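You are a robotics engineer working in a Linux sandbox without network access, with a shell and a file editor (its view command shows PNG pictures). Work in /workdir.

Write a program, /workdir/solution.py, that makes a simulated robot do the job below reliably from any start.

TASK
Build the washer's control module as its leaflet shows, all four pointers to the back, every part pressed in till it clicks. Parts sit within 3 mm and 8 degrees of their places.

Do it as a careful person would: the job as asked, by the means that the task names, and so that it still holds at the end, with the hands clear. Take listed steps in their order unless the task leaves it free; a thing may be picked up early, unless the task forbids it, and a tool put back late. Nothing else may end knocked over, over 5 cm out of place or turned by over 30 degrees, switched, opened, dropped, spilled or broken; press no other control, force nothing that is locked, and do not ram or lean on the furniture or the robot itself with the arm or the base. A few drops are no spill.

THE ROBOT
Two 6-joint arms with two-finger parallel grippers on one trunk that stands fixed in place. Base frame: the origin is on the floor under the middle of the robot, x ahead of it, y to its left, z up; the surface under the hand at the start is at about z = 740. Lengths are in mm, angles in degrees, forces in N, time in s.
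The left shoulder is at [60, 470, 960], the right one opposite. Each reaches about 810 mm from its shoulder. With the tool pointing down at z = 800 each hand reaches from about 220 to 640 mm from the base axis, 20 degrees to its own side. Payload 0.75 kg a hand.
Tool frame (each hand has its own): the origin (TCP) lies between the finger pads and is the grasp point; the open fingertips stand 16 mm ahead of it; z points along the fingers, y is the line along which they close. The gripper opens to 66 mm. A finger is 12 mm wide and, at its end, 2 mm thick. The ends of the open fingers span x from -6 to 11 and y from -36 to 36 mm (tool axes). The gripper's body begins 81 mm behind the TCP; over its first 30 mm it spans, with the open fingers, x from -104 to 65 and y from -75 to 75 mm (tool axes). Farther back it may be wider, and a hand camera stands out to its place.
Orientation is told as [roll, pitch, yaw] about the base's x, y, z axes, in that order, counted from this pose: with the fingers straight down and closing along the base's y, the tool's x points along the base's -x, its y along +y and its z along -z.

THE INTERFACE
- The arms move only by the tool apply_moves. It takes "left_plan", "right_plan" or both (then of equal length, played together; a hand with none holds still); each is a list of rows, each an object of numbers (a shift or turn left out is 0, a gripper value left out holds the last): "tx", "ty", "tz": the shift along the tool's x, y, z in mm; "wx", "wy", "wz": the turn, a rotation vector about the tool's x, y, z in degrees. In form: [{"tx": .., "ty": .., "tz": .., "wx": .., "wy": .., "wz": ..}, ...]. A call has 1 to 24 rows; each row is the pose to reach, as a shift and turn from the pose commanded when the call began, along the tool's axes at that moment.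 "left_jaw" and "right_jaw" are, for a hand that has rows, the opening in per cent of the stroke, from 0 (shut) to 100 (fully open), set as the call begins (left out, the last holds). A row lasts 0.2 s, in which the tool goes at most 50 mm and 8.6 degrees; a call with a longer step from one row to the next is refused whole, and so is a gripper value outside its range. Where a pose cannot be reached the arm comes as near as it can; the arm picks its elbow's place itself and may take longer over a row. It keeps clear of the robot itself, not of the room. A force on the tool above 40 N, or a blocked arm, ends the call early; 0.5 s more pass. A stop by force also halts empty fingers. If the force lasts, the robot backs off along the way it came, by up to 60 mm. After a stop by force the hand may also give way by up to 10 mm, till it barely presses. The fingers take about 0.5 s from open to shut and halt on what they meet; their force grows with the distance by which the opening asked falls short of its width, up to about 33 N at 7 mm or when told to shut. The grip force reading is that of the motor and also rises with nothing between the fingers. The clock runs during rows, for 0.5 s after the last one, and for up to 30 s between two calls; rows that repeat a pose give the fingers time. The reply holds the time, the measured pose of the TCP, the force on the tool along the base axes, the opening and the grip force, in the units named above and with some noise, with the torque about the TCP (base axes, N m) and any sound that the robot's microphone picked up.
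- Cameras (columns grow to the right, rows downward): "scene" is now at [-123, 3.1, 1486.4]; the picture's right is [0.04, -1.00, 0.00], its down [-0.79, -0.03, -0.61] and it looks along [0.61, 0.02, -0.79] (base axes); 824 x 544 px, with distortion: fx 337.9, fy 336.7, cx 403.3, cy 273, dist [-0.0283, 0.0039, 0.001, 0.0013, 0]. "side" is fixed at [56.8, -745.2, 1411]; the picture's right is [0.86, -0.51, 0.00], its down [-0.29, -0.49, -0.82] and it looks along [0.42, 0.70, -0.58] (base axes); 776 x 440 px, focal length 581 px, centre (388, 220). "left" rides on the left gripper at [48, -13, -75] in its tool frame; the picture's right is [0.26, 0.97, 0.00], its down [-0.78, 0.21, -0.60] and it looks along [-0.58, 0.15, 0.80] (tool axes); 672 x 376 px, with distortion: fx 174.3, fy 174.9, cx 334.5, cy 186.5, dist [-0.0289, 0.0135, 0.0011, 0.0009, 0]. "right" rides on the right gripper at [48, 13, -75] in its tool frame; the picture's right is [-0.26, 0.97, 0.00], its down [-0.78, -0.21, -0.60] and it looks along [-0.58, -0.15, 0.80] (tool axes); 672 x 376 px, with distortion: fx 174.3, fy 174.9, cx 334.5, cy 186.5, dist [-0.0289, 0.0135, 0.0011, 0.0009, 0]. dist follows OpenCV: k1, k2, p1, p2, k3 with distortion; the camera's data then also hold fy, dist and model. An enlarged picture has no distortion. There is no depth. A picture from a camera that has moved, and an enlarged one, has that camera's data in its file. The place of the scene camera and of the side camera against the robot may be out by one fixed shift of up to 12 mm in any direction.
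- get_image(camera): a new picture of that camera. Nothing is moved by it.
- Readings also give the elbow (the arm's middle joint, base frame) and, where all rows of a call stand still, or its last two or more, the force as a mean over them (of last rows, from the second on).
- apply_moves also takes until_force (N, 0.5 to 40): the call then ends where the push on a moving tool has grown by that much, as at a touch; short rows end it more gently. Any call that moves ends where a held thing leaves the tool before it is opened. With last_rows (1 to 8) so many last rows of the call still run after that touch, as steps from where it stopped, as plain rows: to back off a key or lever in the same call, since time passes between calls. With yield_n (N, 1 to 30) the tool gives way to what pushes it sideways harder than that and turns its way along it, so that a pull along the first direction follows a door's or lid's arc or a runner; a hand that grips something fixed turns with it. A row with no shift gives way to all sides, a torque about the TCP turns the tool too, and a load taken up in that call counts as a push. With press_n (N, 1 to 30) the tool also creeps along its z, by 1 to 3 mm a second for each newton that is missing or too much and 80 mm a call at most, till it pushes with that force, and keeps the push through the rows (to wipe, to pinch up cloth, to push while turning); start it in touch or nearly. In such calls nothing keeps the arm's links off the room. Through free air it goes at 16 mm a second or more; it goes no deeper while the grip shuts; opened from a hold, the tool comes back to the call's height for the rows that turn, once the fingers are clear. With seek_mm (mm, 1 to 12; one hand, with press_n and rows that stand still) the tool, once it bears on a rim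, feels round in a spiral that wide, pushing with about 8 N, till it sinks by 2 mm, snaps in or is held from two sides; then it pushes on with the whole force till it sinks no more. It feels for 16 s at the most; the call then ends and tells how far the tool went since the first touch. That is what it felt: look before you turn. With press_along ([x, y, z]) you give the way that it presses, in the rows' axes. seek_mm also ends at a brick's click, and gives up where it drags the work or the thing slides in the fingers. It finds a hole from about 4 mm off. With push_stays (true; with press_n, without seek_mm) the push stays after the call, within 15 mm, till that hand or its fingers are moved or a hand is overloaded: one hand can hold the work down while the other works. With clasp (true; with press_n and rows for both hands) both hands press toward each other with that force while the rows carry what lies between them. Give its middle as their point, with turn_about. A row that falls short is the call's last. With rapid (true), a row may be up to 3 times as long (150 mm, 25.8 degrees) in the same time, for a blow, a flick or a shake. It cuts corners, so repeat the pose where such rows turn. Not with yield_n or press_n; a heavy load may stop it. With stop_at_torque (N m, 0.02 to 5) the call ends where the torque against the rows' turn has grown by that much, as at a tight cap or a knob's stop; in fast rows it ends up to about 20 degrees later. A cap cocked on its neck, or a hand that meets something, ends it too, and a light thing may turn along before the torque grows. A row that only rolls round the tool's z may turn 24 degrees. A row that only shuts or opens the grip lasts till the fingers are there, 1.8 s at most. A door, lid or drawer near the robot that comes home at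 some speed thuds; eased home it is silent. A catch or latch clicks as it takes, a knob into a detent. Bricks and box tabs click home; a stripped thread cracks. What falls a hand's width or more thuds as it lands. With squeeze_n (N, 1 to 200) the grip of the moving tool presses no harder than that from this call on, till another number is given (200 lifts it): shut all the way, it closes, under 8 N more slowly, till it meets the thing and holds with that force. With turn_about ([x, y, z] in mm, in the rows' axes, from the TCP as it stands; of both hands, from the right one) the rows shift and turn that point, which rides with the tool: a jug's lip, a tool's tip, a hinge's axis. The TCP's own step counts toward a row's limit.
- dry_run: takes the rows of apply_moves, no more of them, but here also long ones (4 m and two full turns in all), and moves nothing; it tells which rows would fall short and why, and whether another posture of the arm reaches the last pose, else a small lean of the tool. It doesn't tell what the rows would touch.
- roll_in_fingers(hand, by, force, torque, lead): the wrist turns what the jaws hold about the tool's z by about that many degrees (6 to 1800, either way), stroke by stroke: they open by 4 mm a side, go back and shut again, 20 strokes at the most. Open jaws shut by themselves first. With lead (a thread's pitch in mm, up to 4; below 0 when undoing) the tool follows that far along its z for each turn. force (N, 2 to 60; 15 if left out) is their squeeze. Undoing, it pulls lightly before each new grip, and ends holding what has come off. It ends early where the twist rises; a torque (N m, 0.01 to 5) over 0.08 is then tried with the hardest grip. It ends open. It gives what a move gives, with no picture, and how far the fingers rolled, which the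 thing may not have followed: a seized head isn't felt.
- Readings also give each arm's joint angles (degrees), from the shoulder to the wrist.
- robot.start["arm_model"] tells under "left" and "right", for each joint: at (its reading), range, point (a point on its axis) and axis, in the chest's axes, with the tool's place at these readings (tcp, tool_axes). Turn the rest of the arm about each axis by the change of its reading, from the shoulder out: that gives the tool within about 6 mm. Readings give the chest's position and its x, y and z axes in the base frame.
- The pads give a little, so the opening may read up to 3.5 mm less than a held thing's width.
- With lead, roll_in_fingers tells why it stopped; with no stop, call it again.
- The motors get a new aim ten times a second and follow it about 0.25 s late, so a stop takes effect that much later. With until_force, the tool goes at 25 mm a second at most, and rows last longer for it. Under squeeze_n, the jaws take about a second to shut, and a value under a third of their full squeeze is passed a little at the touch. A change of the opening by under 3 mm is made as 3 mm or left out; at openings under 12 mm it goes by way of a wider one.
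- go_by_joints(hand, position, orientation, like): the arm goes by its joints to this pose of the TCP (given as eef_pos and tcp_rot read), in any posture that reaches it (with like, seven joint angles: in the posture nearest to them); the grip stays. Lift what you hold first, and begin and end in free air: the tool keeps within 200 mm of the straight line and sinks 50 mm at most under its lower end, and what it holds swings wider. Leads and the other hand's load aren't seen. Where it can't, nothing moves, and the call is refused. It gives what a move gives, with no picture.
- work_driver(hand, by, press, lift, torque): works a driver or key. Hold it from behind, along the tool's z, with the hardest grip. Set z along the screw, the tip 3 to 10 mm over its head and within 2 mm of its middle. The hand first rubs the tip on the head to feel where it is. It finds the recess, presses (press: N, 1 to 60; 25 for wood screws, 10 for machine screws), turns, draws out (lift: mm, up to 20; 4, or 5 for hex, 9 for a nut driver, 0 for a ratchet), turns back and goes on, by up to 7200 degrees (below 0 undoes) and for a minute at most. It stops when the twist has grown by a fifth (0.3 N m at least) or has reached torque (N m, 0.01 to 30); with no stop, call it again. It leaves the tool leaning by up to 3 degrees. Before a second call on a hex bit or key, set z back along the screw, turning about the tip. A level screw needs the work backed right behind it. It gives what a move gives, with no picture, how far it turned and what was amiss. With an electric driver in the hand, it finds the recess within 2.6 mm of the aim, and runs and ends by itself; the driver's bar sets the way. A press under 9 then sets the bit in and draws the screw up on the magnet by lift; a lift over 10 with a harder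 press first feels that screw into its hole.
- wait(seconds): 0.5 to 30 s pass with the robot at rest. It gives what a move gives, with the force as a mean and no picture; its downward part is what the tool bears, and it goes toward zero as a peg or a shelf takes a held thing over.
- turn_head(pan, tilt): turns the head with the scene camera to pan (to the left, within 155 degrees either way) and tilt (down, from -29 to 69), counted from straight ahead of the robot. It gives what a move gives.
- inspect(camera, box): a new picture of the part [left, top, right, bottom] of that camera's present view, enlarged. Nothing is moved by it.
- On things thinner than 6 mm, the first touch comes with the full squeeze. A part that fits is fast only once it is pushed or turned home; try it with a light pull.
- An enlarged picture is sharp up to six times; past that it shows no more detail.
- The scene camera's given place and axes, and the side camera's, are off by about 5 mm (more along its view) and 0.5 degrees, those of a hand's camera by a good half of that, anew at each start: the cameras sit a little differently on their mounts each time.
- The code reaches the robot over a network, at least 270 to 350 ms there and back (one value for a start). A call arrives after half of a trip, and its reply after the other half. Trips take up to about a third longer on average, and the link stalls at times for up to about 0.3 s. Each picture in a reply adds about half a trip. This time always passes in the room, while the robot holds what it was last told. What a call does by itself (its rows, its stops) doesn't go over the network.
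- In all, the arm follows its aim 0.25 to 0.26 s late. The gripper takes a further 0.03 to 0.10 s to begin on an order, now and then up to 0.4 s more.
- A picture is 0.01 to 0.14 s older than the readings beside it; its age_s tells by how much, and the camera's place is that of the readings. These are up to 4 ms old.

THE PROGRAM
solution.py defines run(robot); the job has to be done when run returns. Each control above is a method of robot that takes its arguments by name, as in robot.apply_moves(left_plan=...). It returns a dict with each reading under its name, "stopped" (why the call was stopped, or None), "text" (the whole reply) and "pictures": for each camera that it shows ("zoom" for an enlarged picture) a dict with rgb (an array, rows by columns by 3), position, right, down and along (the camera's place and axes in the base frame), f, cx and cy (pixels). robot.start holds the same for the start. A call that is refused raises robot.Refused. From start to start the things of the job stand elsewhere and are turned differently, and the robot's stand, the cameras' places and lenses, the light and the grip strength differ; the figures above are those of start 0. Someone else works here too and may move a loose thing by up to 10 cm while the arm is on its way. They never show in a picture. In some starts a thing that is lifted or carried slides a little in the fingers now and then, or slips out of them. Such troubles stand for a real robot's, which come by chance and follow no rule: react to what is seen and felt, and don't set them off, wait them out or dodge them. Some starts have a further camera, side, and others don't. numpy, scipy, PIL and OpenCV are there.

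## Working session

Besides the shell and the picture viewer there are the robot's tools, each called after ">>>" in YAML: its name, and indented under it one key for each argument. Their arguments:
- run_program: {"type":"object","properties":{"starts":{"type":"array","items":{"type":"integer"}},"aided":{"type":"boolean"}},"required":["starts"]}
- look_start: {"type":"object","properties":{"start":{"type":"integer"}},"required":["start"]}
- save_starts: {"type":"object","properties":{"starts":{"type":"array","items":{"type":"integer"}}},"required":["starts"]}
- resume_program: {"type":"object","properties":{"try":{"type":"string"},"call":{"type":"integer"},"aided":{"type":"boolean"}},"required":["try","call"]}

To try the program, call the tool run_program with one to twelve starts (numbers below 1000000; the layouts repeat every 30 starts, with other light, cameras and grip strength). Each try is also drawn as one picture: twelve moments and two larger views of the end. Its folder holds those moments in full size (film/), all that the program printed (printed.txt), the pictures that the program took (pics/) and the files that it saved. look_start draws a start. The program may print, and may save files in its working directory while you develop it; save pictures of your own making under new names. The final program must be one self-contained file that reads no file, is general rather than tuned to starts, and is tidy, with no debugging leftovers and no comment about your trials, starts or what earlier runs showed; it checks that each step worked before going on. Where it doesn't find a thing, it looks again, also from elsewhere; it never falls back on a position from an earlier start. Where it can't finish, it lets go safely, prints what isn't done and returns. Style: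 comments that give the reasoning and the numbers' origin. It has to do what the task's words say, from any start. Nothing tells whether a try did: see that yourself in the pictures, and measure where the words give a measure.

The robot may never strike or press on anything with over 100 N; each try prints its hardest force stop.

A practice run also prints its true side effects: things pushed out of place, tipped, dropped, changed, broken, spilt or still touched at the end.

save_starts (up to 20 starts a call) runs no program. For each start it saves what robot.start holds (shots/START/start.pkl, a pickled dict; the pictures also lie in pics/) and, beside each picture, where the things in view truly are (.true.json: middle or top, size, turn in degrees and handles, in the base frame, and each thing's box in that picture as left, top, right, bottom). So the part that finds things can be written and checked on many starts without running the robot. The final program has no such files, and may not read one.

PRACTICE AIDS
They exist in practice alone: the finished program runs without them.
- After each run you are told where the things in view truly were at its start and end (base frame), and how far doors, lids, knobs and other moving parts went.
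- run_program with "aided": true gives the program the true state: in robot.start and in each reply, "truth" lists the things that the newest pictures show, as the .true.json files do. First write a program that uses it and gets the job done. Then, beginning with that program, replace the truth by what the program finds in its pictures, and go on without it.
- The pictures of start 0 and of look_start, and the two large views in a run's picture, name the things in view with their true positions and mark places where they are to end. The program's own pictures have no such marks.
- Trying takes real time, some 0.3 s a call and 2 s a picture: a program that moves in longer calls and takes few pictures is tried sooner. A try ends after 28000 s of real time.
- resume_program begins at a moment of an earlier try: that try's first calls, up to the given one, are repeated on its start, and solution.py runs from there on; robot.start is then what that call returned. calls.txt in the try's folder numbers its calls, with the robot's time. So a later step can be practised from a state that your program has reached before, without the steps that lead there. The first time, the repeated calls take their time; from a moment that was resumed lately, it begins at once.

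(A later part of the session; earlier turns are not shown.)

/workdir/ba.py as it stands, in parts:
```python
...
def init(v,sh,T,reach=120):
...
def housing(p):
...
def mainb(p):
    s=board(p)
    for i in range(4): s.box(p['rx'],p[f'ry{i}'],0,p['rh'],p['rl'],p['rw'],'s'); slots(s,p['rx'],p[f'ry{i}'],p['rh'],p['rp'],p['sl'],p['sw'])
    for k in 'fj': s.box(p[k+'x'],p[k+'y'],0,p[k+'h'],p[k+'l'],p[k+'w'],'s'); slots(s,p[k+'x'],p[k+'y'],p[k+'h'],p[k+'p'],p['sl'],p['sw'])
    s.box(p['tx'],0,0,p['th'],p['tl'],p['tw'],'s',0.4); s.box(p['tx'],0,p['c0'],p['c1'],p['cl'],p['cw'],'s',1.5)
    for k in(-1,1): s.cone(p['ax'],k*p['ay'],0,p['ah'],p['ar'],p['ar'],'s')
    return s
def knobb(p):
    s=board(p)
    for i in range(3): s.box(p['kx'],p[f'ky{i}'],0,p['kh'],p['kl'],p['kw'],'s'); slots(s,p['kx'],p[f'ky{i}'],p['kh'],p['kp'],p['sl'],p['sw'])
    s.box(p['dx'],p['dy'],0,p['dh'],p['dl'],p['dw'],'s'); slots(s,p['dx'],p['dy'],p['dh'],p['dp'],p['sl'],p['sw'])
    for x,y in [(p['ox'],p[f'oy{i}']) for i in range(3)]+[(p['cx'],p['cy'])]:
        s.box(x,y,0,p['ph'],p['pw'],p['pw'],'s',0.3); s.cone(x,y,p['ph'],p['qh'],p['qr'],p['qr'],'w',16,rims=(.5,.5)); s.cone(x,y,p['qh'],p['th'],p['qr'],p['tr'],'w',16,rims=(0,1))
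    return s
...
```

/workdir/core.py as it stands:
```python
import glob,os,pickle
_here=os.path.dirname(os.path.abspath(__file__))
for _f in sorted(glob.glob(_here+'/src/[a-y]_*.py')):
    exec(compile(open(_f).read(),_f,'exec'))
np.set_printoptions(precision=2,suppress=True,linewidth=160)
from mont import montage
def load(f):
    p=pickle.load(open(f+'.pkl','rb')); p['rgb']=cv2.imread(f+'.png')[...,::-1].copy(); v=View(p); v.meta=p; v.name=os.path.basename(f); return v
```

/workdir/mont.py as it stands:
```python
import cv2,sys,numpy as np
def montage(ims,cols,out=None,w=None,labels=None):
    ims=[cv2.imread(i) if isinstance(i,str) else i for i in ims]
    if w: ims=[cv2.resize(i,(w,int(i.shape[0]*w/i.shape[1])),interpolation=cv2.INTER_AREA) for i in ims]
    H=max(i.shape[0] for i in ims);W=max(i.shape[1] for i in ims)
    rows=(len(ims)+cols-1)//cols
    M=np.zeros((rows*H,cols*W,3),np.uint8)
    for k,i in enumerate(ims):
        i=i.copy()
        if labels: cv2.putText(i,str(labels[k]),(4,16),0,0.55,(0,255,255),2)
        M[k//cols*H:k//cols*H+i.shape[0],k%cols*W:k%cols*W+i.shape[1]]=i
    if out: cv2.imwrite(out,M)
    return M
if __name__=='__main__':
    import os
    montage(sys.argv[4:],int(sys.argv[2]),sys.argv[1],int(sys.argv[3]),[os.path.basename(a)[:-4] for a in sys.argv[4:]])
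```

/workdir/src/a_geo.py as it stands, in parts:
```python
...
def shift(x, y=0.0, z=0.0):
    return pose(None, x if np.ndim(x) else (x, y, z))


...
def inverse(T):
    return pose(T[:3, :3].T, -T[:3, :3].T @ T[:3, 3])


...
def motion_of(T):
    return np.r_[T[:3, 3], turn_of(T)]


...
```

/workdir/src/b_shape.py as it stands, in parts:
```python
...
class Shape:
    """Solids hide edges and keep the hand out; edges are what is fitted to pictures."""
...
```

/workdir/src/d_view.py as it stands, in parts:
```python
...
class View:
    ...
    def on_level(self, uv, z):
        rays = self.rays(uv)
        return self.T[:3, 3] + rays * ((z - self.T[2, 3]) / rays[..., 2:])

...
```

View /workdir/tmp/m.png

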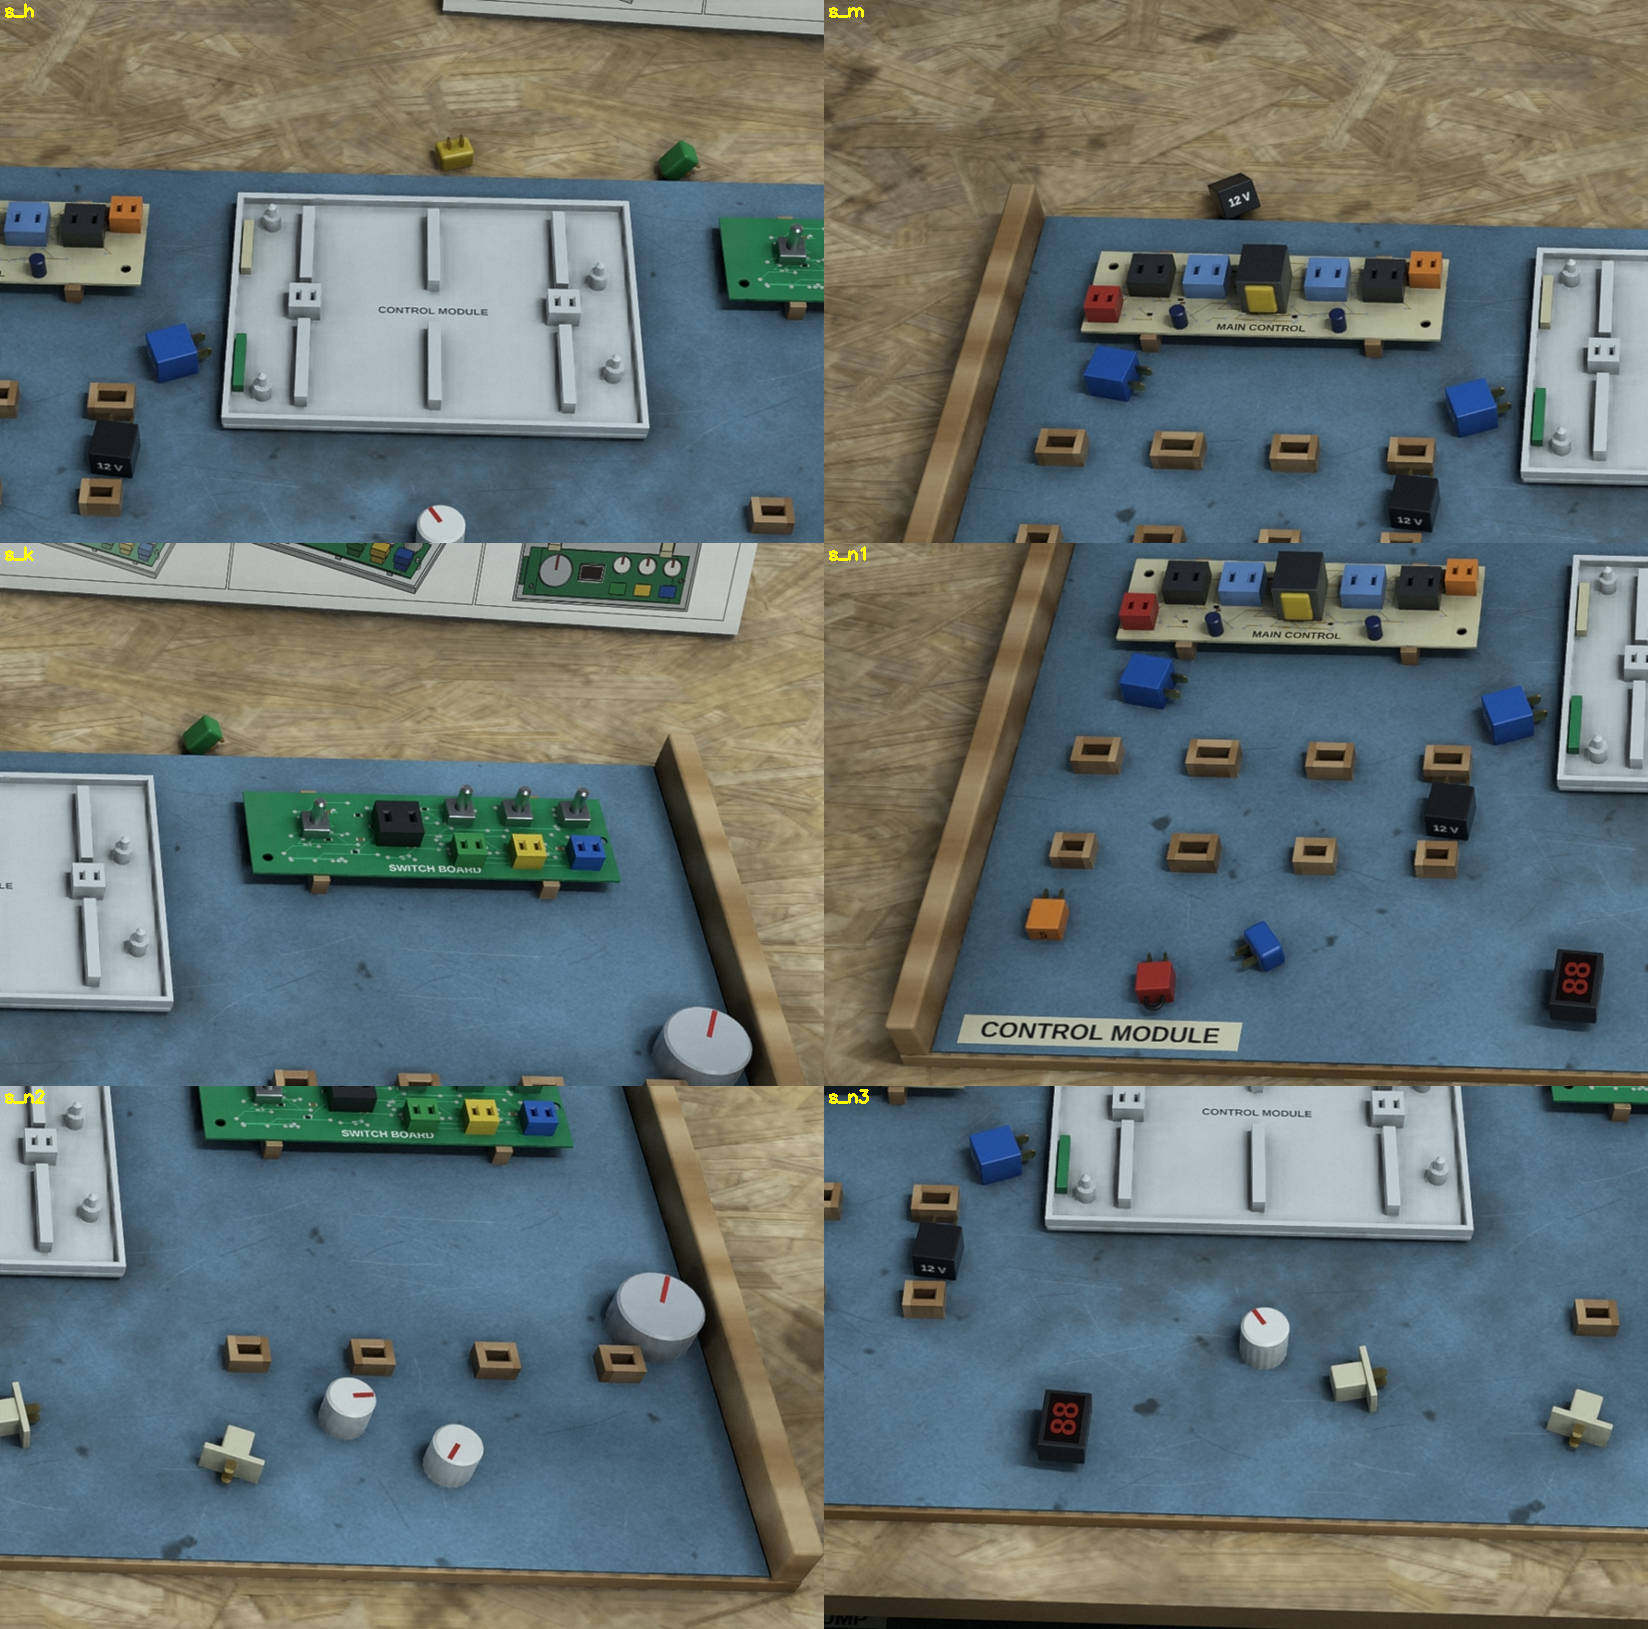

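```bash
cd /workdir; cat runs/007_start2/printed.txt | cut -c1-150; head -c 1500 runs/007_start2/calls.txt; cat ba.py
```

```text
[  0.10   0.00   0.00   0.00   0.00   0.00] | [ -0.11   0.27  -0.00   0.21   0.22   0.41] [  0.09   0.37  -0.00  -0.09   0.12   0.11] [479.90 131.50 8
[  0.20   0.00   0.00   0.00   0.00   0.00] | [ -0.01   0.27  -0.00   0.21   0.12   0.21] [  0.09   0.37  -0.00  -0.09   0.12   0.21] [479.60 131.40 8
[  0.30   0.00   0.00   0.00   0.00   0.00] | [  0.19   0.37  -0.00   0.21   0.22   0.11] [  0.19   0.37   0.10  -0.09   0.12   0.31] [478.10 129.70 8
[  0.40   0.00   0.00   0.00   0.00   0.00] | [  0.29   0.37   0.20  -0.49   0.02   0.61] [  0.19   0.47   0.10  -0.19   0.12   0.31] [477.80 129.30 8
[  0.50   0.00   0.00   0.00   0.00   0.00] | [  0.29   0.37   0.40  -0.69  -0.08   0.81] [  0.29   0.47   0.10  -0.19   0.12   0.31] [477.10 129.70 8
[  0.60   0.00   0.00   0.00   0.00   0.00] | [  0.39   0.37   0.40  -0.39  -0.28   0.51] [  0.39   0.47   0.10  -0.19   0.12   0.31] [475.90 128.70 8
[  0.70   0.00   0.00   0.00   0.00   0.00] | [  0.49   0.37   0.40  -0.19  -0.28   0.41] [  0.59   0.47   0.10  -0.19   0.12   0.31] [475.30 128.30 8
[  0.80   0.00   0.00   0.00   0.00   0.00] | [  0.59   0.37   0.50  -0.19  -0.28   0.41] [  0.69   0.47   0.20  -0.09  -0.08   0.21] [474.20 127.30 8
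[  0.70   0.00   0.00   0.00   0.00   0.00] | [  0.59   0.37   0.40  -0.09  -0.28   0.21] [  0.69   0.47   0.20   0.01  -0.08   0.01] [474.00 127.30 8
[  0.60   0.00   0.00   0.00   0.00   0.00] | [  0.59   0.47   0.40  -0.09  -0.28   0.21] [  0.69   0.47   0.20   0.21  -0.18  -0.29] [474.10 127.20 8
[  0.50   0.00   0.00   0.00   0.00   0.00] | [  0.59   0.47   0.40   0.01  -0.28   0.01] [  0.69   0.57   0.20   0.21  -0.18  -0.39] [474.30 127.50 8
[  0.40   0.00   0.00   0.00   0.00   0.00] | [  0.39   0.47   0.40   0.01  -0.38   0.01] [  0.49   0.57   0.20   0.21  -0.18  -0.39] [475.60 128.60 8
[  0.30   0.00   0.00   0.00   0.00   0.00] | [  0.39   0.47   0.30   0.01  -0.28  -0.19] [  0.49   0.57   0.20  -0.19  -0.18   0.51] [475.70 128.70 8
[  0.20   0.00   0.00   0.00   0.00   0.00] | [  0.29   0.47   0.30   0.01  -0.28  -0.19] [  0.39   0.57   0.20  -0.09  -0.18   0.21] [475.90 128.80 8
[  0.10   0.00   0.00   0.00   0.00   0.00] | [  0.29   0.47   0.30   0.11   0.12  -0.19] [  0.29   0.57   0.30  -0.09  -0.18   0.21] [476.00 130.30 8
[  0.00   0.00   0.00   0.00   0.00   0.00] | [  0.19   0.57   0.30   0.11   0.12  -0.29] [  0.09   0.57   0.30  -0.09  -0.18   0.01] [476.50 131.00 8

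[  0.00   0.00   0.20   0.00   0.00   0.00] | [  0.19   0.57   0.20   0.11   0.22  -0.09] [  0.09   0.57   0.60  -0.39  -0.28   0.31] [476.70 130.90 8
[  0.00   0.00   0.40   0.00   0.00   0.00] | [  0.19   0.57   0.40   0.01   0.02   0.21] [  0.09   0.57   0.70  -0.29  -0.28   0.01] [476.00 131.40 8
[  0.00   0.00   0.60   0.00   0.00   0.00] | [  0.09   0.57   0.80   0.11  -0.18   0.21] [  0.09   0.57   0.70  -0.29  -0.28   0.11] [475.70 133.40 8
[  0.00   0.00   0.80   0.00   0.00   0.00] | [  0.09   0.57   0.90  -0.19  -0.18   0.41] [  0.09   0.57   0.90  -0.69  -0.28   0.61] [475.80 133.80 8
[  0.00   0.00   1.00   0.00   0.00   0.00] | [  0.09   0.57   1.20   0.41  -0.18  -0.29] [  0.09   0.67   1.00   0.11  -0.28  -0.39] [473.40 135.30 8
[  0.00   0.00   1.20   0.00   0.00   0.00] | [  0.09   0.57   1.20   0.31  -0.18  -0.09] [ -0.01   0.67   1.00  -0.09  -0.28  -0.09] [473.40 135.60 8
[  0.00   0.00   1.40   0.00   0.00   0.00] | [ -0.01   0.57   1.60  -0.09  -0.28   0.31] [ -0.01   0.67   1.50  -0.49  -0.28   0.41] [473.00 137.50 8
[  0.00   0.00   1.60   0.00   0.00   0.00] | [ -0.01   0.67   1.90  -0.29  -0.28   0.61] [ -0.01   0.67   1.50   0.31  -0.28  -0.59] [472.10 138.90 8
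[  0.00   0.00   1.40   0.00   0.00   0.00] | [ -0.01   0.67   2.00  -0.29  -0.08   0.61] [ -0.01   0.67   1.50   0.41  -0.18  -0.19] [472.10 139.40 8
[  0.00   0.00   1.20   0.00   0.00   0.00] | [ -0.01   0.67   1.80   0.11   0.02   0.01] [ -0.01   0.67   1.50   0.41  -0.08  -0.19] [472.00 139.30 8
[  0.00   0.00   1.00   0.00   0.00   0.00] | [ -0.01   0.67   1.60   0.21  -0.08   0.11] [ -0.01   0.67   1.40   0.61  -0.08  -0.39] [472.70 138.30 8
[  0.00   0.00   0.80   0.00   0.00   0.00] | [ -0.01   0.67   1.50   0.21  -0.08   0.11] [ -0.01   0.67   1.40   0.11  -0.08  -0.09] [472.90 138.00 8
[  0.00   0.00   0.60   0.00   0.00   0.00] | [ -0.01   0.67   0.90   0.71   0.02  -0.49] [ -0.01   0.67   1.20   0.41  -0.08  -0.49] [474.20 135.80 8
[  0.00   0.00   0.40   0.00   0.00   0.00] | [ -0.01   0.67   0.90  -0.19   0.12   0.51] [ -0.01   0.77   1.10   0.21  -0.08  -0.39] [476.00 135.50 8
[  0.00   0.00   0.20   0.00   0.00   0.00] | [ -0.01   0.67   0.80   0.41   0.02  -0.29] [ -0.01   0.77   0.60   0.31  -0.08  -0.59] [475.30 134.90 8
[  0.00   0.00   0.00   0.00   0.00   0.00] | [ -0.01   0.67   0.40   0.51   0.02  -0.29] [ -0.01   0.77   0.50   0.21  -0.08  -0.59] [476.50 133.30 8

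[  0.00   0.00   0.00   0.20   0.00   0.00] | [ -0.01   0.67   0.40   0.51   0.02  -0.29] [ -0.01   0.77   0.30   0.81  -0.08  -0.59] [476.80 133.00 8
[  0.00   0.00   0.00   0.40   0.00   0.00] | [ -0.01   0.77   0.30   0.51   0.02  -0.29] [ -0.01   0.77   0.30   1.01  -0.08  -0.49] [476.90 132.80 8
[  0.00   0.00   0.00   0.60   0.00   0.00] | [ -0.01   0.77   0.30   0.51   0.02  -0.29] [ -0.01   0.77   0.20   1.01   0.02  -0.59] [476.80 132.80 8
[  0.00   0.00   0.00   0.80   0.00   0.00] | [ -0.01   0.77   0.30   1.11   0.02  -0.69] [ -0.01   0.77   0.20   0.71  -0.08  -0.29] [475.90 132.90 8
[  0.00   0.00   0.00   1.00   0.00   0.00] | [ -0.01   0.77   0.30   0.71   0.02   0.61] [ -0.01   0.77   0.20   0.81  -0.08  -0.29] [476.70 132.80 8
[  0.00   0.00   0.00   1.20   0.00   0.00] | [ -0.01   0.77   0.30   0.61   0.02   0.71] [ -0.01   0.77   0.20   0.81  -0.08   0.41] [476.70 132.90 8
[  0.00   0.00   0.00   1.40   0.00   0.00] | [ -0.01   0.77   0.40   1.01   0.02   0.61] [ -0.01   0.77   0.20   1.11  -0.08   0.31] [475.80 132.90 8
[  0.00   0.00   0.00   1.60   0.00   0.00] | [ -0.01   0.77   0.40   1.11  -0.08   0.61] [ -0.01   0.77   0.20   1.61   0.02  -0.09] [475.70 132.70 8
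[  0.00   0.00   0.00   1.40   0.00   0.00] | [ -0.01   0.77   0.40   1.11  -0.08   0.61] [ -0.01   0.87   0.20   1.61   0.02  -0.09] [475.60 132.80 8
[  0.00   0.00   0.00   1.20   0.00   0.00] | [ -0.01   0.77   0.40   1.21  -0.08   0.01] [ -0.01   0.87   0.20   1.61   0.02  -0.09] [475.50 132.80 8
[  0.00   0.00   0.00   1.00   0.00   0.00] | [ -0.01   0.77   0.40   1.11  -0.08   0.21] [ -0.01   0.87   0.20   1.51   0.02  -0.29] [475.60 132.80 8
[  0.00   0.00   0.00   0.80   0.00   0.00] | [ -0.01   0.77   0.40   1.11  -0.08   0.21] [ -0.01   0.87   0.20   1.51   0.02  -0.39] [475.70 132.70 8
[  0.00   0.00   0.00   0.60   0.00   0.00] | [ -0.01   0.77   0.40   0.11  -0.18   0.71] [ -0.01   0.87   0.20   0.31  -0.08   0.21] [477.20 132.20 8
[  0.00   0.00   0.00   0.40   0.00   0.00] | [ -0.01   0.87   0.40   0.11  -0.28   0.71] [ -0.01   0.87   0.20   0.31  -0.08   0.21] [477.10 132.20 8
[  0.00   0.00   0.00   0.20   0.00   0.00] | [ -0.01   0.87   0.40   0.21  -0.28   0.01] [ -0.01   0.87   0.30   0.31  -0.08   0.21] [476.90 132.30 8
[  0.00   0.00   0.00   0.00   0.00   0.00] | [ -0.01   0.87   0.40   0.31  -0.28   0.01] [ -0.01   0.87   0.30   0.11  -0.08   0.01] [477.00 132.30 8

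[  0.00   0.00   0.00   0.00   0.20   0.00] | [ -0.11   0.87   0.40   0.01  -0.28   0.21] [ -0.01   0.87   0.30   0.01  -0.08   0.01] [477.80 132.60 8
[  0.00   0.00   0.00   0.00   0.40   0.00] | [ -0.11   0.87   0.40  -0.29  -0.08   0.11] [ -0.01   0.87   0.30  -0.19   0.02   0.01] [478.30 133.20 8
[  0.00   0.00   0.00   0.00   0.60   0.00] | [ -0.11   0.87   0.40   0.11   0.52   0.01] [ -0.01   0.87   0.30  -0.19   0.52   0.31] [477.70 135.30 8
[  0.00   0.00   0.00   0.00   0.80   0.00] | [ -0.11   0.87   0.40   0.11   0.52   0.01] [ -0.01   0.87   0.30  -0.29   0.52   0.41] [477.70 135.40 8
[  0.00   0.00   0.00   0.00   1.00   0.00] | [ -0.11   0.87   0.40   0.11   0.52   0.01] [ -0.01   0.87   0.30  -0.39   0.52   0.61] [477.70 135.40 8
[  0.00   0.00   0.00   0.00   1.20   0.00] | [ -0.11   0.87   0.40   0.11   0.52   0.01] [ -0.01   0.87   0.30   0.11   0.92  -0.19] [477.60 135.60 8
[  0.00   0.00   0.00   0.00   1.40   0.00] | [ -0.01   0.87   0.40   0.21   1.42   0.01] [ -0.01   0.87   0.30   0.21   0.92  -0.19] [477.20 138.60 8
[  0.00   0.00   0.00   0.00   1.60   0.00] | [ -0.01   0.87   0.40   0.31   1.42  -0.19] [ -0.01   0.87   0.30   0.11   1.52   0.01] [477.10 138.50 8
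[  0.00   0.00   0.00   0.00   1.40   0.00] | [ -0.01   0.87   0.40   0.31   1.42  -0.19] [ -0.01   0.97   0.30   0.11   1.52   0.01] [477.10 138.30 8
[  0.00   0.00   0.00   0.00   1.20   0.00] | [ -0.01   0.87   0.30   0.31   1.42  -0.19] [ -0.01   0.97   0.30   0.11   1.32  -0.09] [477.20 138.20 8
[  0.00   0.00   0.00   0.00   1.00   0.00] | [ -0.01   0.87   0.30   0.11   1.12   0.01] [ -0.01   0.97   0.30   0.01   1.22  -0.09] [477.60 136.90 8
[  0.00   0.00   0.00   0.00   0.80   0.00] | [ -0.01   0.87   0.30   0.11   1.02   0.11] [ -0.01   0.97   0.40  -0.19   1.02   0.41] [477.60 136.80 8
[  0.00   0.00   0.00   0.00   0.60   0.00] | [ -0.01   0.87   0.30  -0.19   0.62   0.41] [ -0.01   0.97   0.30   0.11   1.02  -0.19] [478.00 135.30 8
[  0.00   0.00   0.00   0.00   0.40   0.00] | [ -0.01   0.97   0.30  -0.29   0.52   0.41] [ -0.01   0.97   0.30  -0.19   0.52   0.01] [478.10 134.60 8
[  0.00   0.00   0.00   0.00   0.20   0.00] | [ -0.01   0.97   0.30  -0.29   0.52   0.41] [ -0.01   0.97   0.30  -0.19   0.42   0.11] [478.10 134.50 8
[  0.00   0.00   0.00   0.00   0.00   0.00] | [ -0.01   0.97   0.30  -0.09  -0.18   0.31] [ -0.01   0.97   0.30   0.21   0.02  -0.39] [477.60 131.90 8

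[  0.00   0.00   0.00   0.00   0.00   0.20] | [ -0.01   0.97   0.30  -0.09  -0.18   0.31] [ -0.01   0.97   0.30   0.21   0.02  -0.39] [477.70 131.90 8
[  0.00   0.00   0.00   0.00   0.00   0.40] | [ -0.01   0.97   0.30  -0.09  -0.18   0.31] [ -0.01   0.97   0.30   0.21   0.02   0.31] [477.70 131.90 8
[  0.00   0.00   0.00   0.00   0.00   0.60] | [ -0.01   0.97   0.30   0.01   0.12   0.41] [ -0.01   0.97   0.30   0.11   0.02   0.51] [477.70 133.10 8
[  0.00   0.00   0.00   0.00   0.00   0.80] | [ -0.01   0.97   0.20   0.01   0.12   0.41] [ -0.01   0.97   0.30   0.11   0.02   0.51] [477.80 133.10 8
[  0.00   0.00   0.00   0.00   0.00   1.00] | [ -0.01   0.97   0.20  -0.09   0.12   1.11] [ -0.01   0.97   0.30   0.11   0.02   0.51] [478.00 133.00 8
[  0.00   0.00   0.00   0.00   0.00   1.20] | [ -0.01   0.97   0.20  -0.09   0.12   1.21] [ -0.01   0.97   0.30  -0.09  -0.08   1.41] [478.00 132.90 8
[  0.00   0.00   0.00   0.00   0.00   1.40] | [ -0.01   0.97   0.20  -0.49  -0.18   1.91] [ -0.01   0.97   0.30  -0.09  -0.08   1.41] [478.50 131.80 8
[  0.00   0.00   0.00   0.00   0.00   1.60] | [ -0.01   0.97   0.30  -0.49  -0.18   1.91] [ -0.01   0.97   0.30  -0.09  -0.08   1.41] [478.40 132.00 8
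[  0.00   0.00   0.00   0.00   0.00   1.40] | [ -0.01   0.97   0.30  -0.49  -0.18   2.01] [ -0.01   0.97   0.30  -0.19  -0.08   1.51] [478.20 132.20 8
[  0.00   0.00   0.00   0.00   0.00   1.20] | [ -0.01   0.97   0.30  -0.59  -0.18   2.01] [ -0.01   0.97   0.40  -0.19  -0.08   1.51] [478.10 132.50 8
[  0.00   0.00   0.00   0.00   0.00   1.00] | [ -0.01   0.97   0.30  -0.19  -0.18   1.01] [ -0.01   0.97   0.40  -0.19  -0.08   1.51] [477.50 132.60 8
[  0.00   0.00   0.00   0.00   0.00   0.80] | [ -0.01   0.97   0.30  -0.09  -0.18   1.01] [ -0.01   0.97   0.40  -0.09  -0.18   1.21] [477.50 132.60 8
[  0.00   0.00   0.00   0.00   0.00   0.60] | [ -0.01   0.97   0.30  -0.09  -0.08   1.01] [ -0.01   0.97   0.40  -0.09  -0.18   0.71] [477.60 132.60 8
[  0.00   0.00   0.00   0.00   0.00   0.40] | [ -0.01   0.97   0.30   0.01  -0.18   0.51] [ -0.01   0.97   0.40  -0.09  -0.18   0.71] [477.40 132.40 8
[  0.00   0.00   0.00   0.00   0.00   0.20] | [ -0.01   0.97   0.30   0.11  -0.08   0.51] [ -0.01   0.97   0.30  -0.09  -0.18   0.71] [477.40 132.40 8
[  0.00   0.00   0.00   0.00   0.00   0.00] | [ -0.01   0.97   0.20   0.01  -0.18   0.21] [ -0.01   0.97   0.30  -0.09  -0.18   0.11] [477.50 132.20 8

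1 2.7 s go_by_joints
2 5.4 s go_by_joints
3 6.5 s apply_moves
4 7.6 s apply_moves
5 8.7 s apply_moves
6 9.8 s apply_moves
7 10.9 s apply_moves
8 12.0 s apply_moves
9 13.1 s apply_moves
10 14.2 s apply_moves
11 15.2 s apply_moves
12 16.3 s apply_moves
13 17.4 s apply_moves
14 18.7 s apply_moves
15 19.9 s apply_moves
16 21.0 s apply_moves
17 22.1 s apply_moves
18 23.2 s apply_moves
19 24.2 s apply_moves
20 25.3 s apply_moves
21 26.5 s apply_moves
22 27.6 s apply_moves
23 28.6 s apply_moves
24 29.7 s apply_moves
25 30.8 s apply_moves
26 31.9 s apply_moves
27 33.0 s apply_moves
28 34.1 s apply_moves
29 35.2 s apply_moves
30 36.3 s apply_moves
31 37.4 s apply_moves
32 38.5 s apply_moves
33 39.6 s apply_moves
34 40.7 s apply_moves
35 41.8 s apply_moves
36 42.9 s apply_moves
37 44.0 s apply_moves
38 45.0 s apply_moves
39 46.1 s apply_moves
40 47.2 s apply_moves
41 48.2 s apply_moves
42 49.3 s apply_moves
43 50.4 s apply_moves
44 51.6 s apply_moves
45 52.7 s apply_moves
46 53.8 s apply_moves
47 54.9 s apply_moves
48 56.0 s apply_moves
49 57.0 s apply_moves
50 58.1 s apply_moves
51 59.4 s apply_moves
52 60.5 s apply_moves
53 61.6 s apply_moves
54 62.7 s apply_moves
55 63.8 s apply_moves
56 64.9 s apply_moves
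57 66.0 s apply_moves
58 67.0 s apply_moves
59 68.1 s apply_moves
60 69.2 s apply_moves
61 70.4 s apply_moves
62 71.7 s apply_moves
63 72.8 s apply_moves
64 73.9 s apply_moves
65 75.0 s apply_moves
66 76.0 s apply_moves
67 77.1 s apply_moves
68 78.2 s apply_moves
69 79.3 s apply_mfrom core import *
def ba(build,P,free,views,Ts,widths=(4,3,2,2,1.5,1.5),psig=2.0,covers=lambda v:()):
    P=dict(P); P0=dict(P); Ts=list(Ts); n=len(free)
    for width in widths:
        sh=build(P); pert=[build({**P,k:P[k]+0.05}).edges for k in free]
        H=np.diag(np.r_[np.full(n,psig**-2),np.tile([30.**-2]*3+[10.**-2]*3,len(views))]); 
        parts=[]
        for j,(v,T) in enumerate(zip(views,Ts)):
            s=Samples(v,sh,T,covers(v),4,3000); uv,nr=s.place(v,T)
            J=np.zeros((len(uv),n+6*len(views))); J[:,n+6*j:n+6*j+6]=s.slopes(v,T,nr)
            for i,e in enumerate(pert):
                J[:,i]=((s.place(v,T,edge_points(e,s.index,s.along,s.eye)[0])[0]-uv)*nr).sum(1)/0.05
            parts.append((J,s.weight,Profiles(v,uv,nr,int(3*width)+1)))
        J=np.vstack([p[0] for p in parts]); wt=np.concatenate([p[1] for p in parts]); st=np.zeros(J.shape[1])
        off=np.r_[[P[k]-P0[k] for k in free],np.zeros(6*len(views))]
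        for it in range(5):
            m=[p[2].nearest(p[0]@st,width) for p in parts]; o,wo=(np.concatenate(c) for c in zip(*m))
            w=wt*wo/(1+((o-J@st)/(0.6*width))**2)/(5*(0.5*width)**2)
            N=H+J.T@(J*w[:,None]); st=np.linalg.solve(N,J.T@(w*o)-H@off)
        for i,k in enumerate(free): P[k]+=st[i]
        Ts=[T@nudge(st[n+6*j:n+6*j+6]) for j,T in enumerate(Ts)]
    sd=np.sqrt(np.diag(np.linalg.inv(N)))
    print(' '.join(f'{k}={P[k]:.2f}({sd[i]:.2f})' for i,k in enumerate(free)))
    print('share',np.round([x[1].clip(0,1).mean() for x in m],2))
    return P,Ts
def init(v,sh,T,reach=120):
    g=[]
    for a in (-4,-2,0,2,4):
        for s in (-8,0,8):
            g.append(shift(unit(T[:3,3]-v.T[:3,3])*s)@T@spin(a))
    best=None
    for sc,T1 in slide(v,sh,g,reach,stride=4)[:4]:
        r=fit([v],sh,T1,[10,10,10,4,4,4],widths=(10,8,6,4,3,2))
        if best is None or r[1]>best[1]: best=r
    return best[0]
def slots(s,x,y,z,pitch,l,w):
    for k in(-1,1): s.outline(rectangle(x,y+k*pitch/2,z,l,w),weight=0.5)
def housing(p):
    s=Shape(); L,W,H,t,F=p['L'],p['W'],p['H'],p['t'],p['F']
    s.box(0,0,0,F,L-1,W-1,'w',weight=0)
    for k in(-1,1):
        s.box(k*(L-t)/2,0,0,H,t,W,'w',weight=0); s.box(0,k*(W-t)/2,0,H,L,t,'w',weight=0)
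    out=[-EY,EX,EY,-EX]
    for z,l,w,sg,n2,wt in((H,L,W,1,EZ,1),(0,L,W,1,-EZ,.5),(H,L-2*t,W-2*t,-1,EZ,1),(F,L-2*t,W-2*t,-1,-EZ,.5)):
        r=rectangle(0,0,z,l,w)
        for k in range(4): s.line(r[k],r[(k+1)%4],sg*out[k],n2,weight=wt)
    for k in(-1,1):
        for y in(-p['ry'],0,p['ry']): s.box(k*p['rx'],y,F,p['rh'],p['rl'],p['rw'],'w')
        s.box(0,k*p['cy'],F,p['ch'],p['cl'],p['cw'],'w'); slots(s,0,k*p['cy'],p['ch'],p['cp'],p['sl'],p['sw'])
        s.box(k*p['mx'],p['my'],F,p['mh'],p['ml'],p['mw'],'w')
    for i in range(4):
        x,y=p[f'px{i}'],p[f'py{i}']
        s.cone(x,y,F,p['ph'],p['pr'],p['pr'],'w',rims=(.3,1)); s.cone(x,y,p['ph'],p['qh'],p['qr'],p['qr'],'w',12,rims=(0,0)); s.cone(x,y,p['qh'],p['th'],p['qr'],p['tr'],'w',12,rims=(0,1))
    return s
def board(p):
    s=Shape(); s.box(0,0,-p['bt'],0,54,176,'b')
    for i in range(2): s.outline(circle(p[f'hx{i}'],p[f'hy{i}'],0,p['hr']))
    return s
def mainb(p):
    s=board(p)
    for i in range(4): s.box(p['rx'],p[f'ry{i}'],0,p['rh'],p['rl'],p['rw'],'s'); slots(s,p['rx'],p[f'ry{i}'],p['rh'],p['rp'],p['sl'],p['sw'])
    for k in 'fj': s.box(p[k+'x'],p[k+'y'],0,p[k+'h'],p[k+'l'],p[k+'w'],'s'); slots(s,p[k+'x'],p[k+'y'],p[k+'h'],p[k+'p'],p['sl'],p['sw'])
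    s.box(p['tx'],0,0,p['th'],p['tl'],p['tw'],'s',0.4); s.box(p['tx'],0,p['c0'],p['c1'],p['cl'],p['cw'],'s',1.5)
    for k in(-1,1): s.cone(p['ax'],k*p['ay'],0,p['ah'],p['ar'],p['ar'],'s')
    return s
def knobb(p):
    s=board(p)
    for i in range(3): s.box(p['kx'],p[f'ky{i}'],0,p['kh'],p['kl'],p['kw'],'s'); slots(s,p['kx'],p[f'ky{i}'],p['kh'],p['kp'],p['sl'],p['sw'])
    s.box(p['dx'],p['dy'],0,p['dh'],p['dl'],p['dw'],'s'); slots(s,p['dx'],p['dy'],p['dh'],p['dp'],p['sl'],p['sw'])
    for x,y in [(p['ox'],p[f'oy{i}']) for i in range(3)]+[(p['cx'],p['cy'])]:
        s.box(x,y,0,p['ph'],p['pw'],p['pw'],'s',0.3); s.cone(x,y,p['ph'],p['qh'],p['qr'],p['qr'],'w',16,rims=(.5,.5)); s.cone(x,y,p['qh'],p['th'],p['qr'],p['tr'],'w',16,rims=(0,1))
    return s
if __name__=='__main__':
    import sys
    R='runs/005_start0/'
    jobs={'h':(housing,dict(L=146,W=198,H=9,t=3,F=3,ry=62,rx=37,rh=11,rl=48,rw=6,cy=62,ch=13,cl=15,cw=15,cp=7,sl=6,sw=2.5,mx=37,my=92,mh=8,ml=32,mw=5,px0=55,py0=80,px1=19,py1=-80,px2=-55,py2=80,px3=-37,py3=-84,ph=11,pr=4.5,qh=17,qr=2.2,th=20,tr=.8),'h1 h3 hl0 hl1 hR0 hR1 hr0 hr1',shift(520,-30,751),['ry']),
     'm':(mainb,dict(bt=2,hx0=18,hy0=80,hx1=-18,hy1=-80,hr=2.6,rx=8,ry0=59,ry1=31,ry2=-31,ry3=-59,rh=11,rl=19,rw=20,rp=10,sl=6,sw=2.5,fx=15,fy=-77,fh=10,fl=15,fw=15,fp=7,jx=-13,jy=78,jh=10,jl=15,jw=15,jp=7,tx=2,th=22,tl=26,tw=22,c0=4,c1=18,cl=32,cw=14,ax=-17,ay=40,ah=12,ar=4),'m0 m1 m2 m3 ml0 ml1 mr1',shift(556,200,763),['bt']),
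     'k':(knobb,dict(bt=2,hx0=-18,hy0=80,hx1=0,hy1=-84,hr=2.6,kx=-14,ky0=-19,ky1=-46,ky2=-73,kh=10,kl=15,kw=15,kp=7,sl=6,sw=2.5,dx=2,dy=14,dh=11,dl=21,dw=21,dp=12,ox=14,oy0=-19,oy1=-46,oy2=-73,cx=2,cy=54,ph=6,pw=12,qh=18.5,qr=3,th=20,tr=1.5),'k0 k1 k2 k3 kl0 kl1 kr0 kr1',shift(556,-260,763),['bt'])}
    for key in sys.argv[1:]:
        build,P,names,T0,fixed=jobs[key]
        vs=[load(R+n) for n in names.split()]
        if os.path.exists(f'tmp/ba_{key}.pkl'): P,Ts=pickle.load(open(f'tmp/ba_{key}.pkl','rb'))
        else: Ts=[init(v,build(P),T0) for v in vs]
        P,Ts=ba(build,P,[k for k in P if k not in fixed],vs,Ts,(6,5,4,3,3,2,2,1.5))
        pickle.dump((P,Ts),open(f'tmp/ba_{key}.pkl','wb'))
        for v,T in zip(vs,Ts): print(v.name,motion_of(T))
        montage([draw(v,build(P),T) for v,T in zip(vs,Ts)],3,f'tmp/m{key}.png')
```

```bash
cd /workdir; cat > nest.py <<'EOF'
from ba import *
R='runs/005_start0/'
Pm=pickle.load(open('tmp/ba_m.pkl','rb'))[0]; Pk=pickle.load(open('tmp/ba_k.pkl','rb'))[0]; Ph=pickle.load(open('tmp/ba_h.pkl','rb'))[0]
for P in(Pm,Pk,Ph): print({k:round(v,2) for k,v in P.items()})
vs=[load(R+n) for n in 's_h s_m s_k s_n1 s_n2 s_n3'.split()]
both=Shape().add(mainb(Pm),shift(36,230,11.8)).add(knobb(Pk),shift(36,-230,11.8))
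T=init(vs[1],both,shift(520,-30,751))
T,sh,_=fit(vs,both,T,[10,10,10,2,2,2],widths=(12,10,8,6,4,3,2,1.5)); print(motion_of(T),sh)
print(motion_of(inverse(T)@fit(vs,housing(Ph),T,[5,5,5,2,2,2])[0]))
for v in vs: v.T=inverse(T)@v.T
def pt(i,u,v,z): print(vs[i].on_level(np.array([u,v],float),z))
for u,v in[(1097,750),(1213,752),(1330,754),(1448,757),(1073,845),(1193,847),(1315,850),(1437,852)]: pt(3,u-824,v-543,9)
for u,v in[(247,1348),(372,1351),(496,1355),(620,1358)]: pt(4,u,v-1086,9)
print('mat');pt(1,1045-824,216,0);pt(2,654,767-543,0);pt(3,933-824,1052-543,0);pt(4,772,1577-1086,0)
print('stands')
for u,v in[(1150,340),(1373,347)]: pt(1,u-824,v,9)
for u,v in[(320,878),(549,884)]: pt(2,u,v-543,9)
pickle.dump(T,open('tmp/sceneT.pkl','wb'))
EOF
python nest.py; python mont.py tmp/m.png 3 600 runs/005_start0/{rel0,rel1,m1,k1,dial0,dial1,fus0,jum1,ml0}.png
```

```text
{'bt': 1.8, 'hx0': np.float64(16.91), 'hy0': np.float64(79.86), 'hx1': np.float64(-17.05), 'hy1': np.float64(-80.06), 'hr': np.float64(2.59), 'rx': np.float64(6.19), 'ry0': np.float64(57.93), 'ry1': np.float64(29.93), 'ry2': np.float64(-30.07), 'ry3': np.float64(-58.05), 'rh': np.float64(10.46), 'rl': np.float64(20.01), 'rw': np.float64(20.06), 'rp': np.float64(9.88), 'sl': np.float64(7.34), 'sw': np.float64(1.71), 'fx': np.float64(14.13), 'fy': np.float64(-77.99), 'fh': np.float64(10.49), 'fl': np.float64(15.1), 'fw': np.float64(15.08), 'fp': np.float64(7.14), 'jx': np.float64(-13.81), 'jy': np.float64(77.94), 'jh': np.float64(10.55), 'jl': np.float64(15.07), 'jw': np.float64(15.1), 'jp': np.float64(6.22), 'tx': np.float64(0.19), 'th': np.float64(22.06), 'tl': np.float64(26.06), 'tw': np.float64(22.03), 'c0': np.float64(2.53), 'c1': np.float64(18.91), 'cl': np.float64(30.37), 'cw': np.float64(12.3), 'ax': np.float64(-20.76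), 'ay': np.float64(39.86), 'ah': np.float64(9.75), 'ar': np.float64(3.93)}
{'bt': 1.8, 'hx0': np.float64(-17.03), 'hy0': np.float64(79.96), 'hx1': np.float64(-1.2), 'hy1': np.float64(-84.14), 'hr': np.float64(2.67), 'kx': np.float64(-13.98), 'ky0': np.float64(-16.07), 'ky1': np.float64(-44.1), 'ky2': np.float64(-72.1), 'kh': np.float64(9.41), 'kl': np.float64(14.22), 'kw': np.float64(14.14), 'kp': np.float64(6.97), 'sl': np.float64(6.53), 'sw': np.float64(1.64), 'dx': np.float64(2.08), 'dy': np.float64(15.99), 'dh': np.float64(10.39), 'dl': np.float64(21.14), 'dw': np.float64(21.06), 'dp': np.float64(12.32), 'ox': np.float64(13.04), 'oy0': np.float64(-16.1), 'oy1': np.float64(-44.12), 'oy2': np.float64(-72.15), 'cx': np.float64(2.11), 'cy': np.float64(56.07), 'ph': np.float64(6.07), 'pw': np.float64(13.04), 'qh': np.float64(19.14), 'qr': np.float64(2.98), 'th': np.float64(20.37), 'tr': np.float64(1.87)}
{'L': np.float64(144.26), 'W': np.float64(196.3), 'H': np.float64(7.67), 't': np.float64(3.16), 'F': np.float64(2.74), 'ry': 62, 'rx': np.float64(37.02), 'rh': np.float64(10.46), 'rl': np.float64(47.95), 'rw': np.float64(5.96), 'cy': np.float64(62.03), 'ch': np.float64(12.58), 'cl': np.float64(15.14), 'cw': np.float64(15.17), 'cp': np.float64(6.88), 'sl': np.float64(6.21), 'sw': np.float64(1.62), 'mx': np.float64(37.0), 'my': np.float64(92.0), 'mh': np.float64(7.61), 'ml': np.float64(32.0), 'mw': np.float64(5.86), 'px0': np.float64(54.01), 'py0': np.float64(79.97), 'px1': np.float64(20.03), 'py1': np.float64(-79.95), 'px2': np.float64(-53.98), 'py2': np.float64(80.1), 'px3': np.float64(-38.02), 'py3': np.float64(-84.02), 'ph': np.float64(10.53), 'pr': np.float64(4.5), 'qh': np.float64(16.36), 'qr': np.float64(2.23), 'th': np.float64(19.43), 'tr': np.float64(-0.31)}
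[519.63 -40.28 741.12  -0.18   0.37   0.18] 0.9087633842010825
[-2.4   0.11  3.2  -0.11  0.1  -0.1 ]
[-59.27 314.25   9.  ]
[-58.75 259.78   9.  ]
[-58.22 204.95   9.  ]
[-58.27 149.71   9.  ]
[-114.54  314.27    9.  ]
[-113.92  259.95    9.  ]
[-113.84  204.76    9.  ]
[-113.21  149.77    9.  ]
[-114.34 -148.9     9.  ]
[-114.21 -204.34    9.  ]
[-114.65 -259.09    9.  ]
[-114.54 -313.77    9.  ]
mat
[ 98.93 356.02  -0.  ]
[  97.88 -357.06    0.  ]
[-218.2   354.81    0.  ]
[-218.47 -356.29    0.  ]
stands
[  6.3  283.74   9.  ]
[  5.15 174.41   9.  ]
[   8.34 -174.61    9.  ]
[   7.94 -284.42    9.  ]
```

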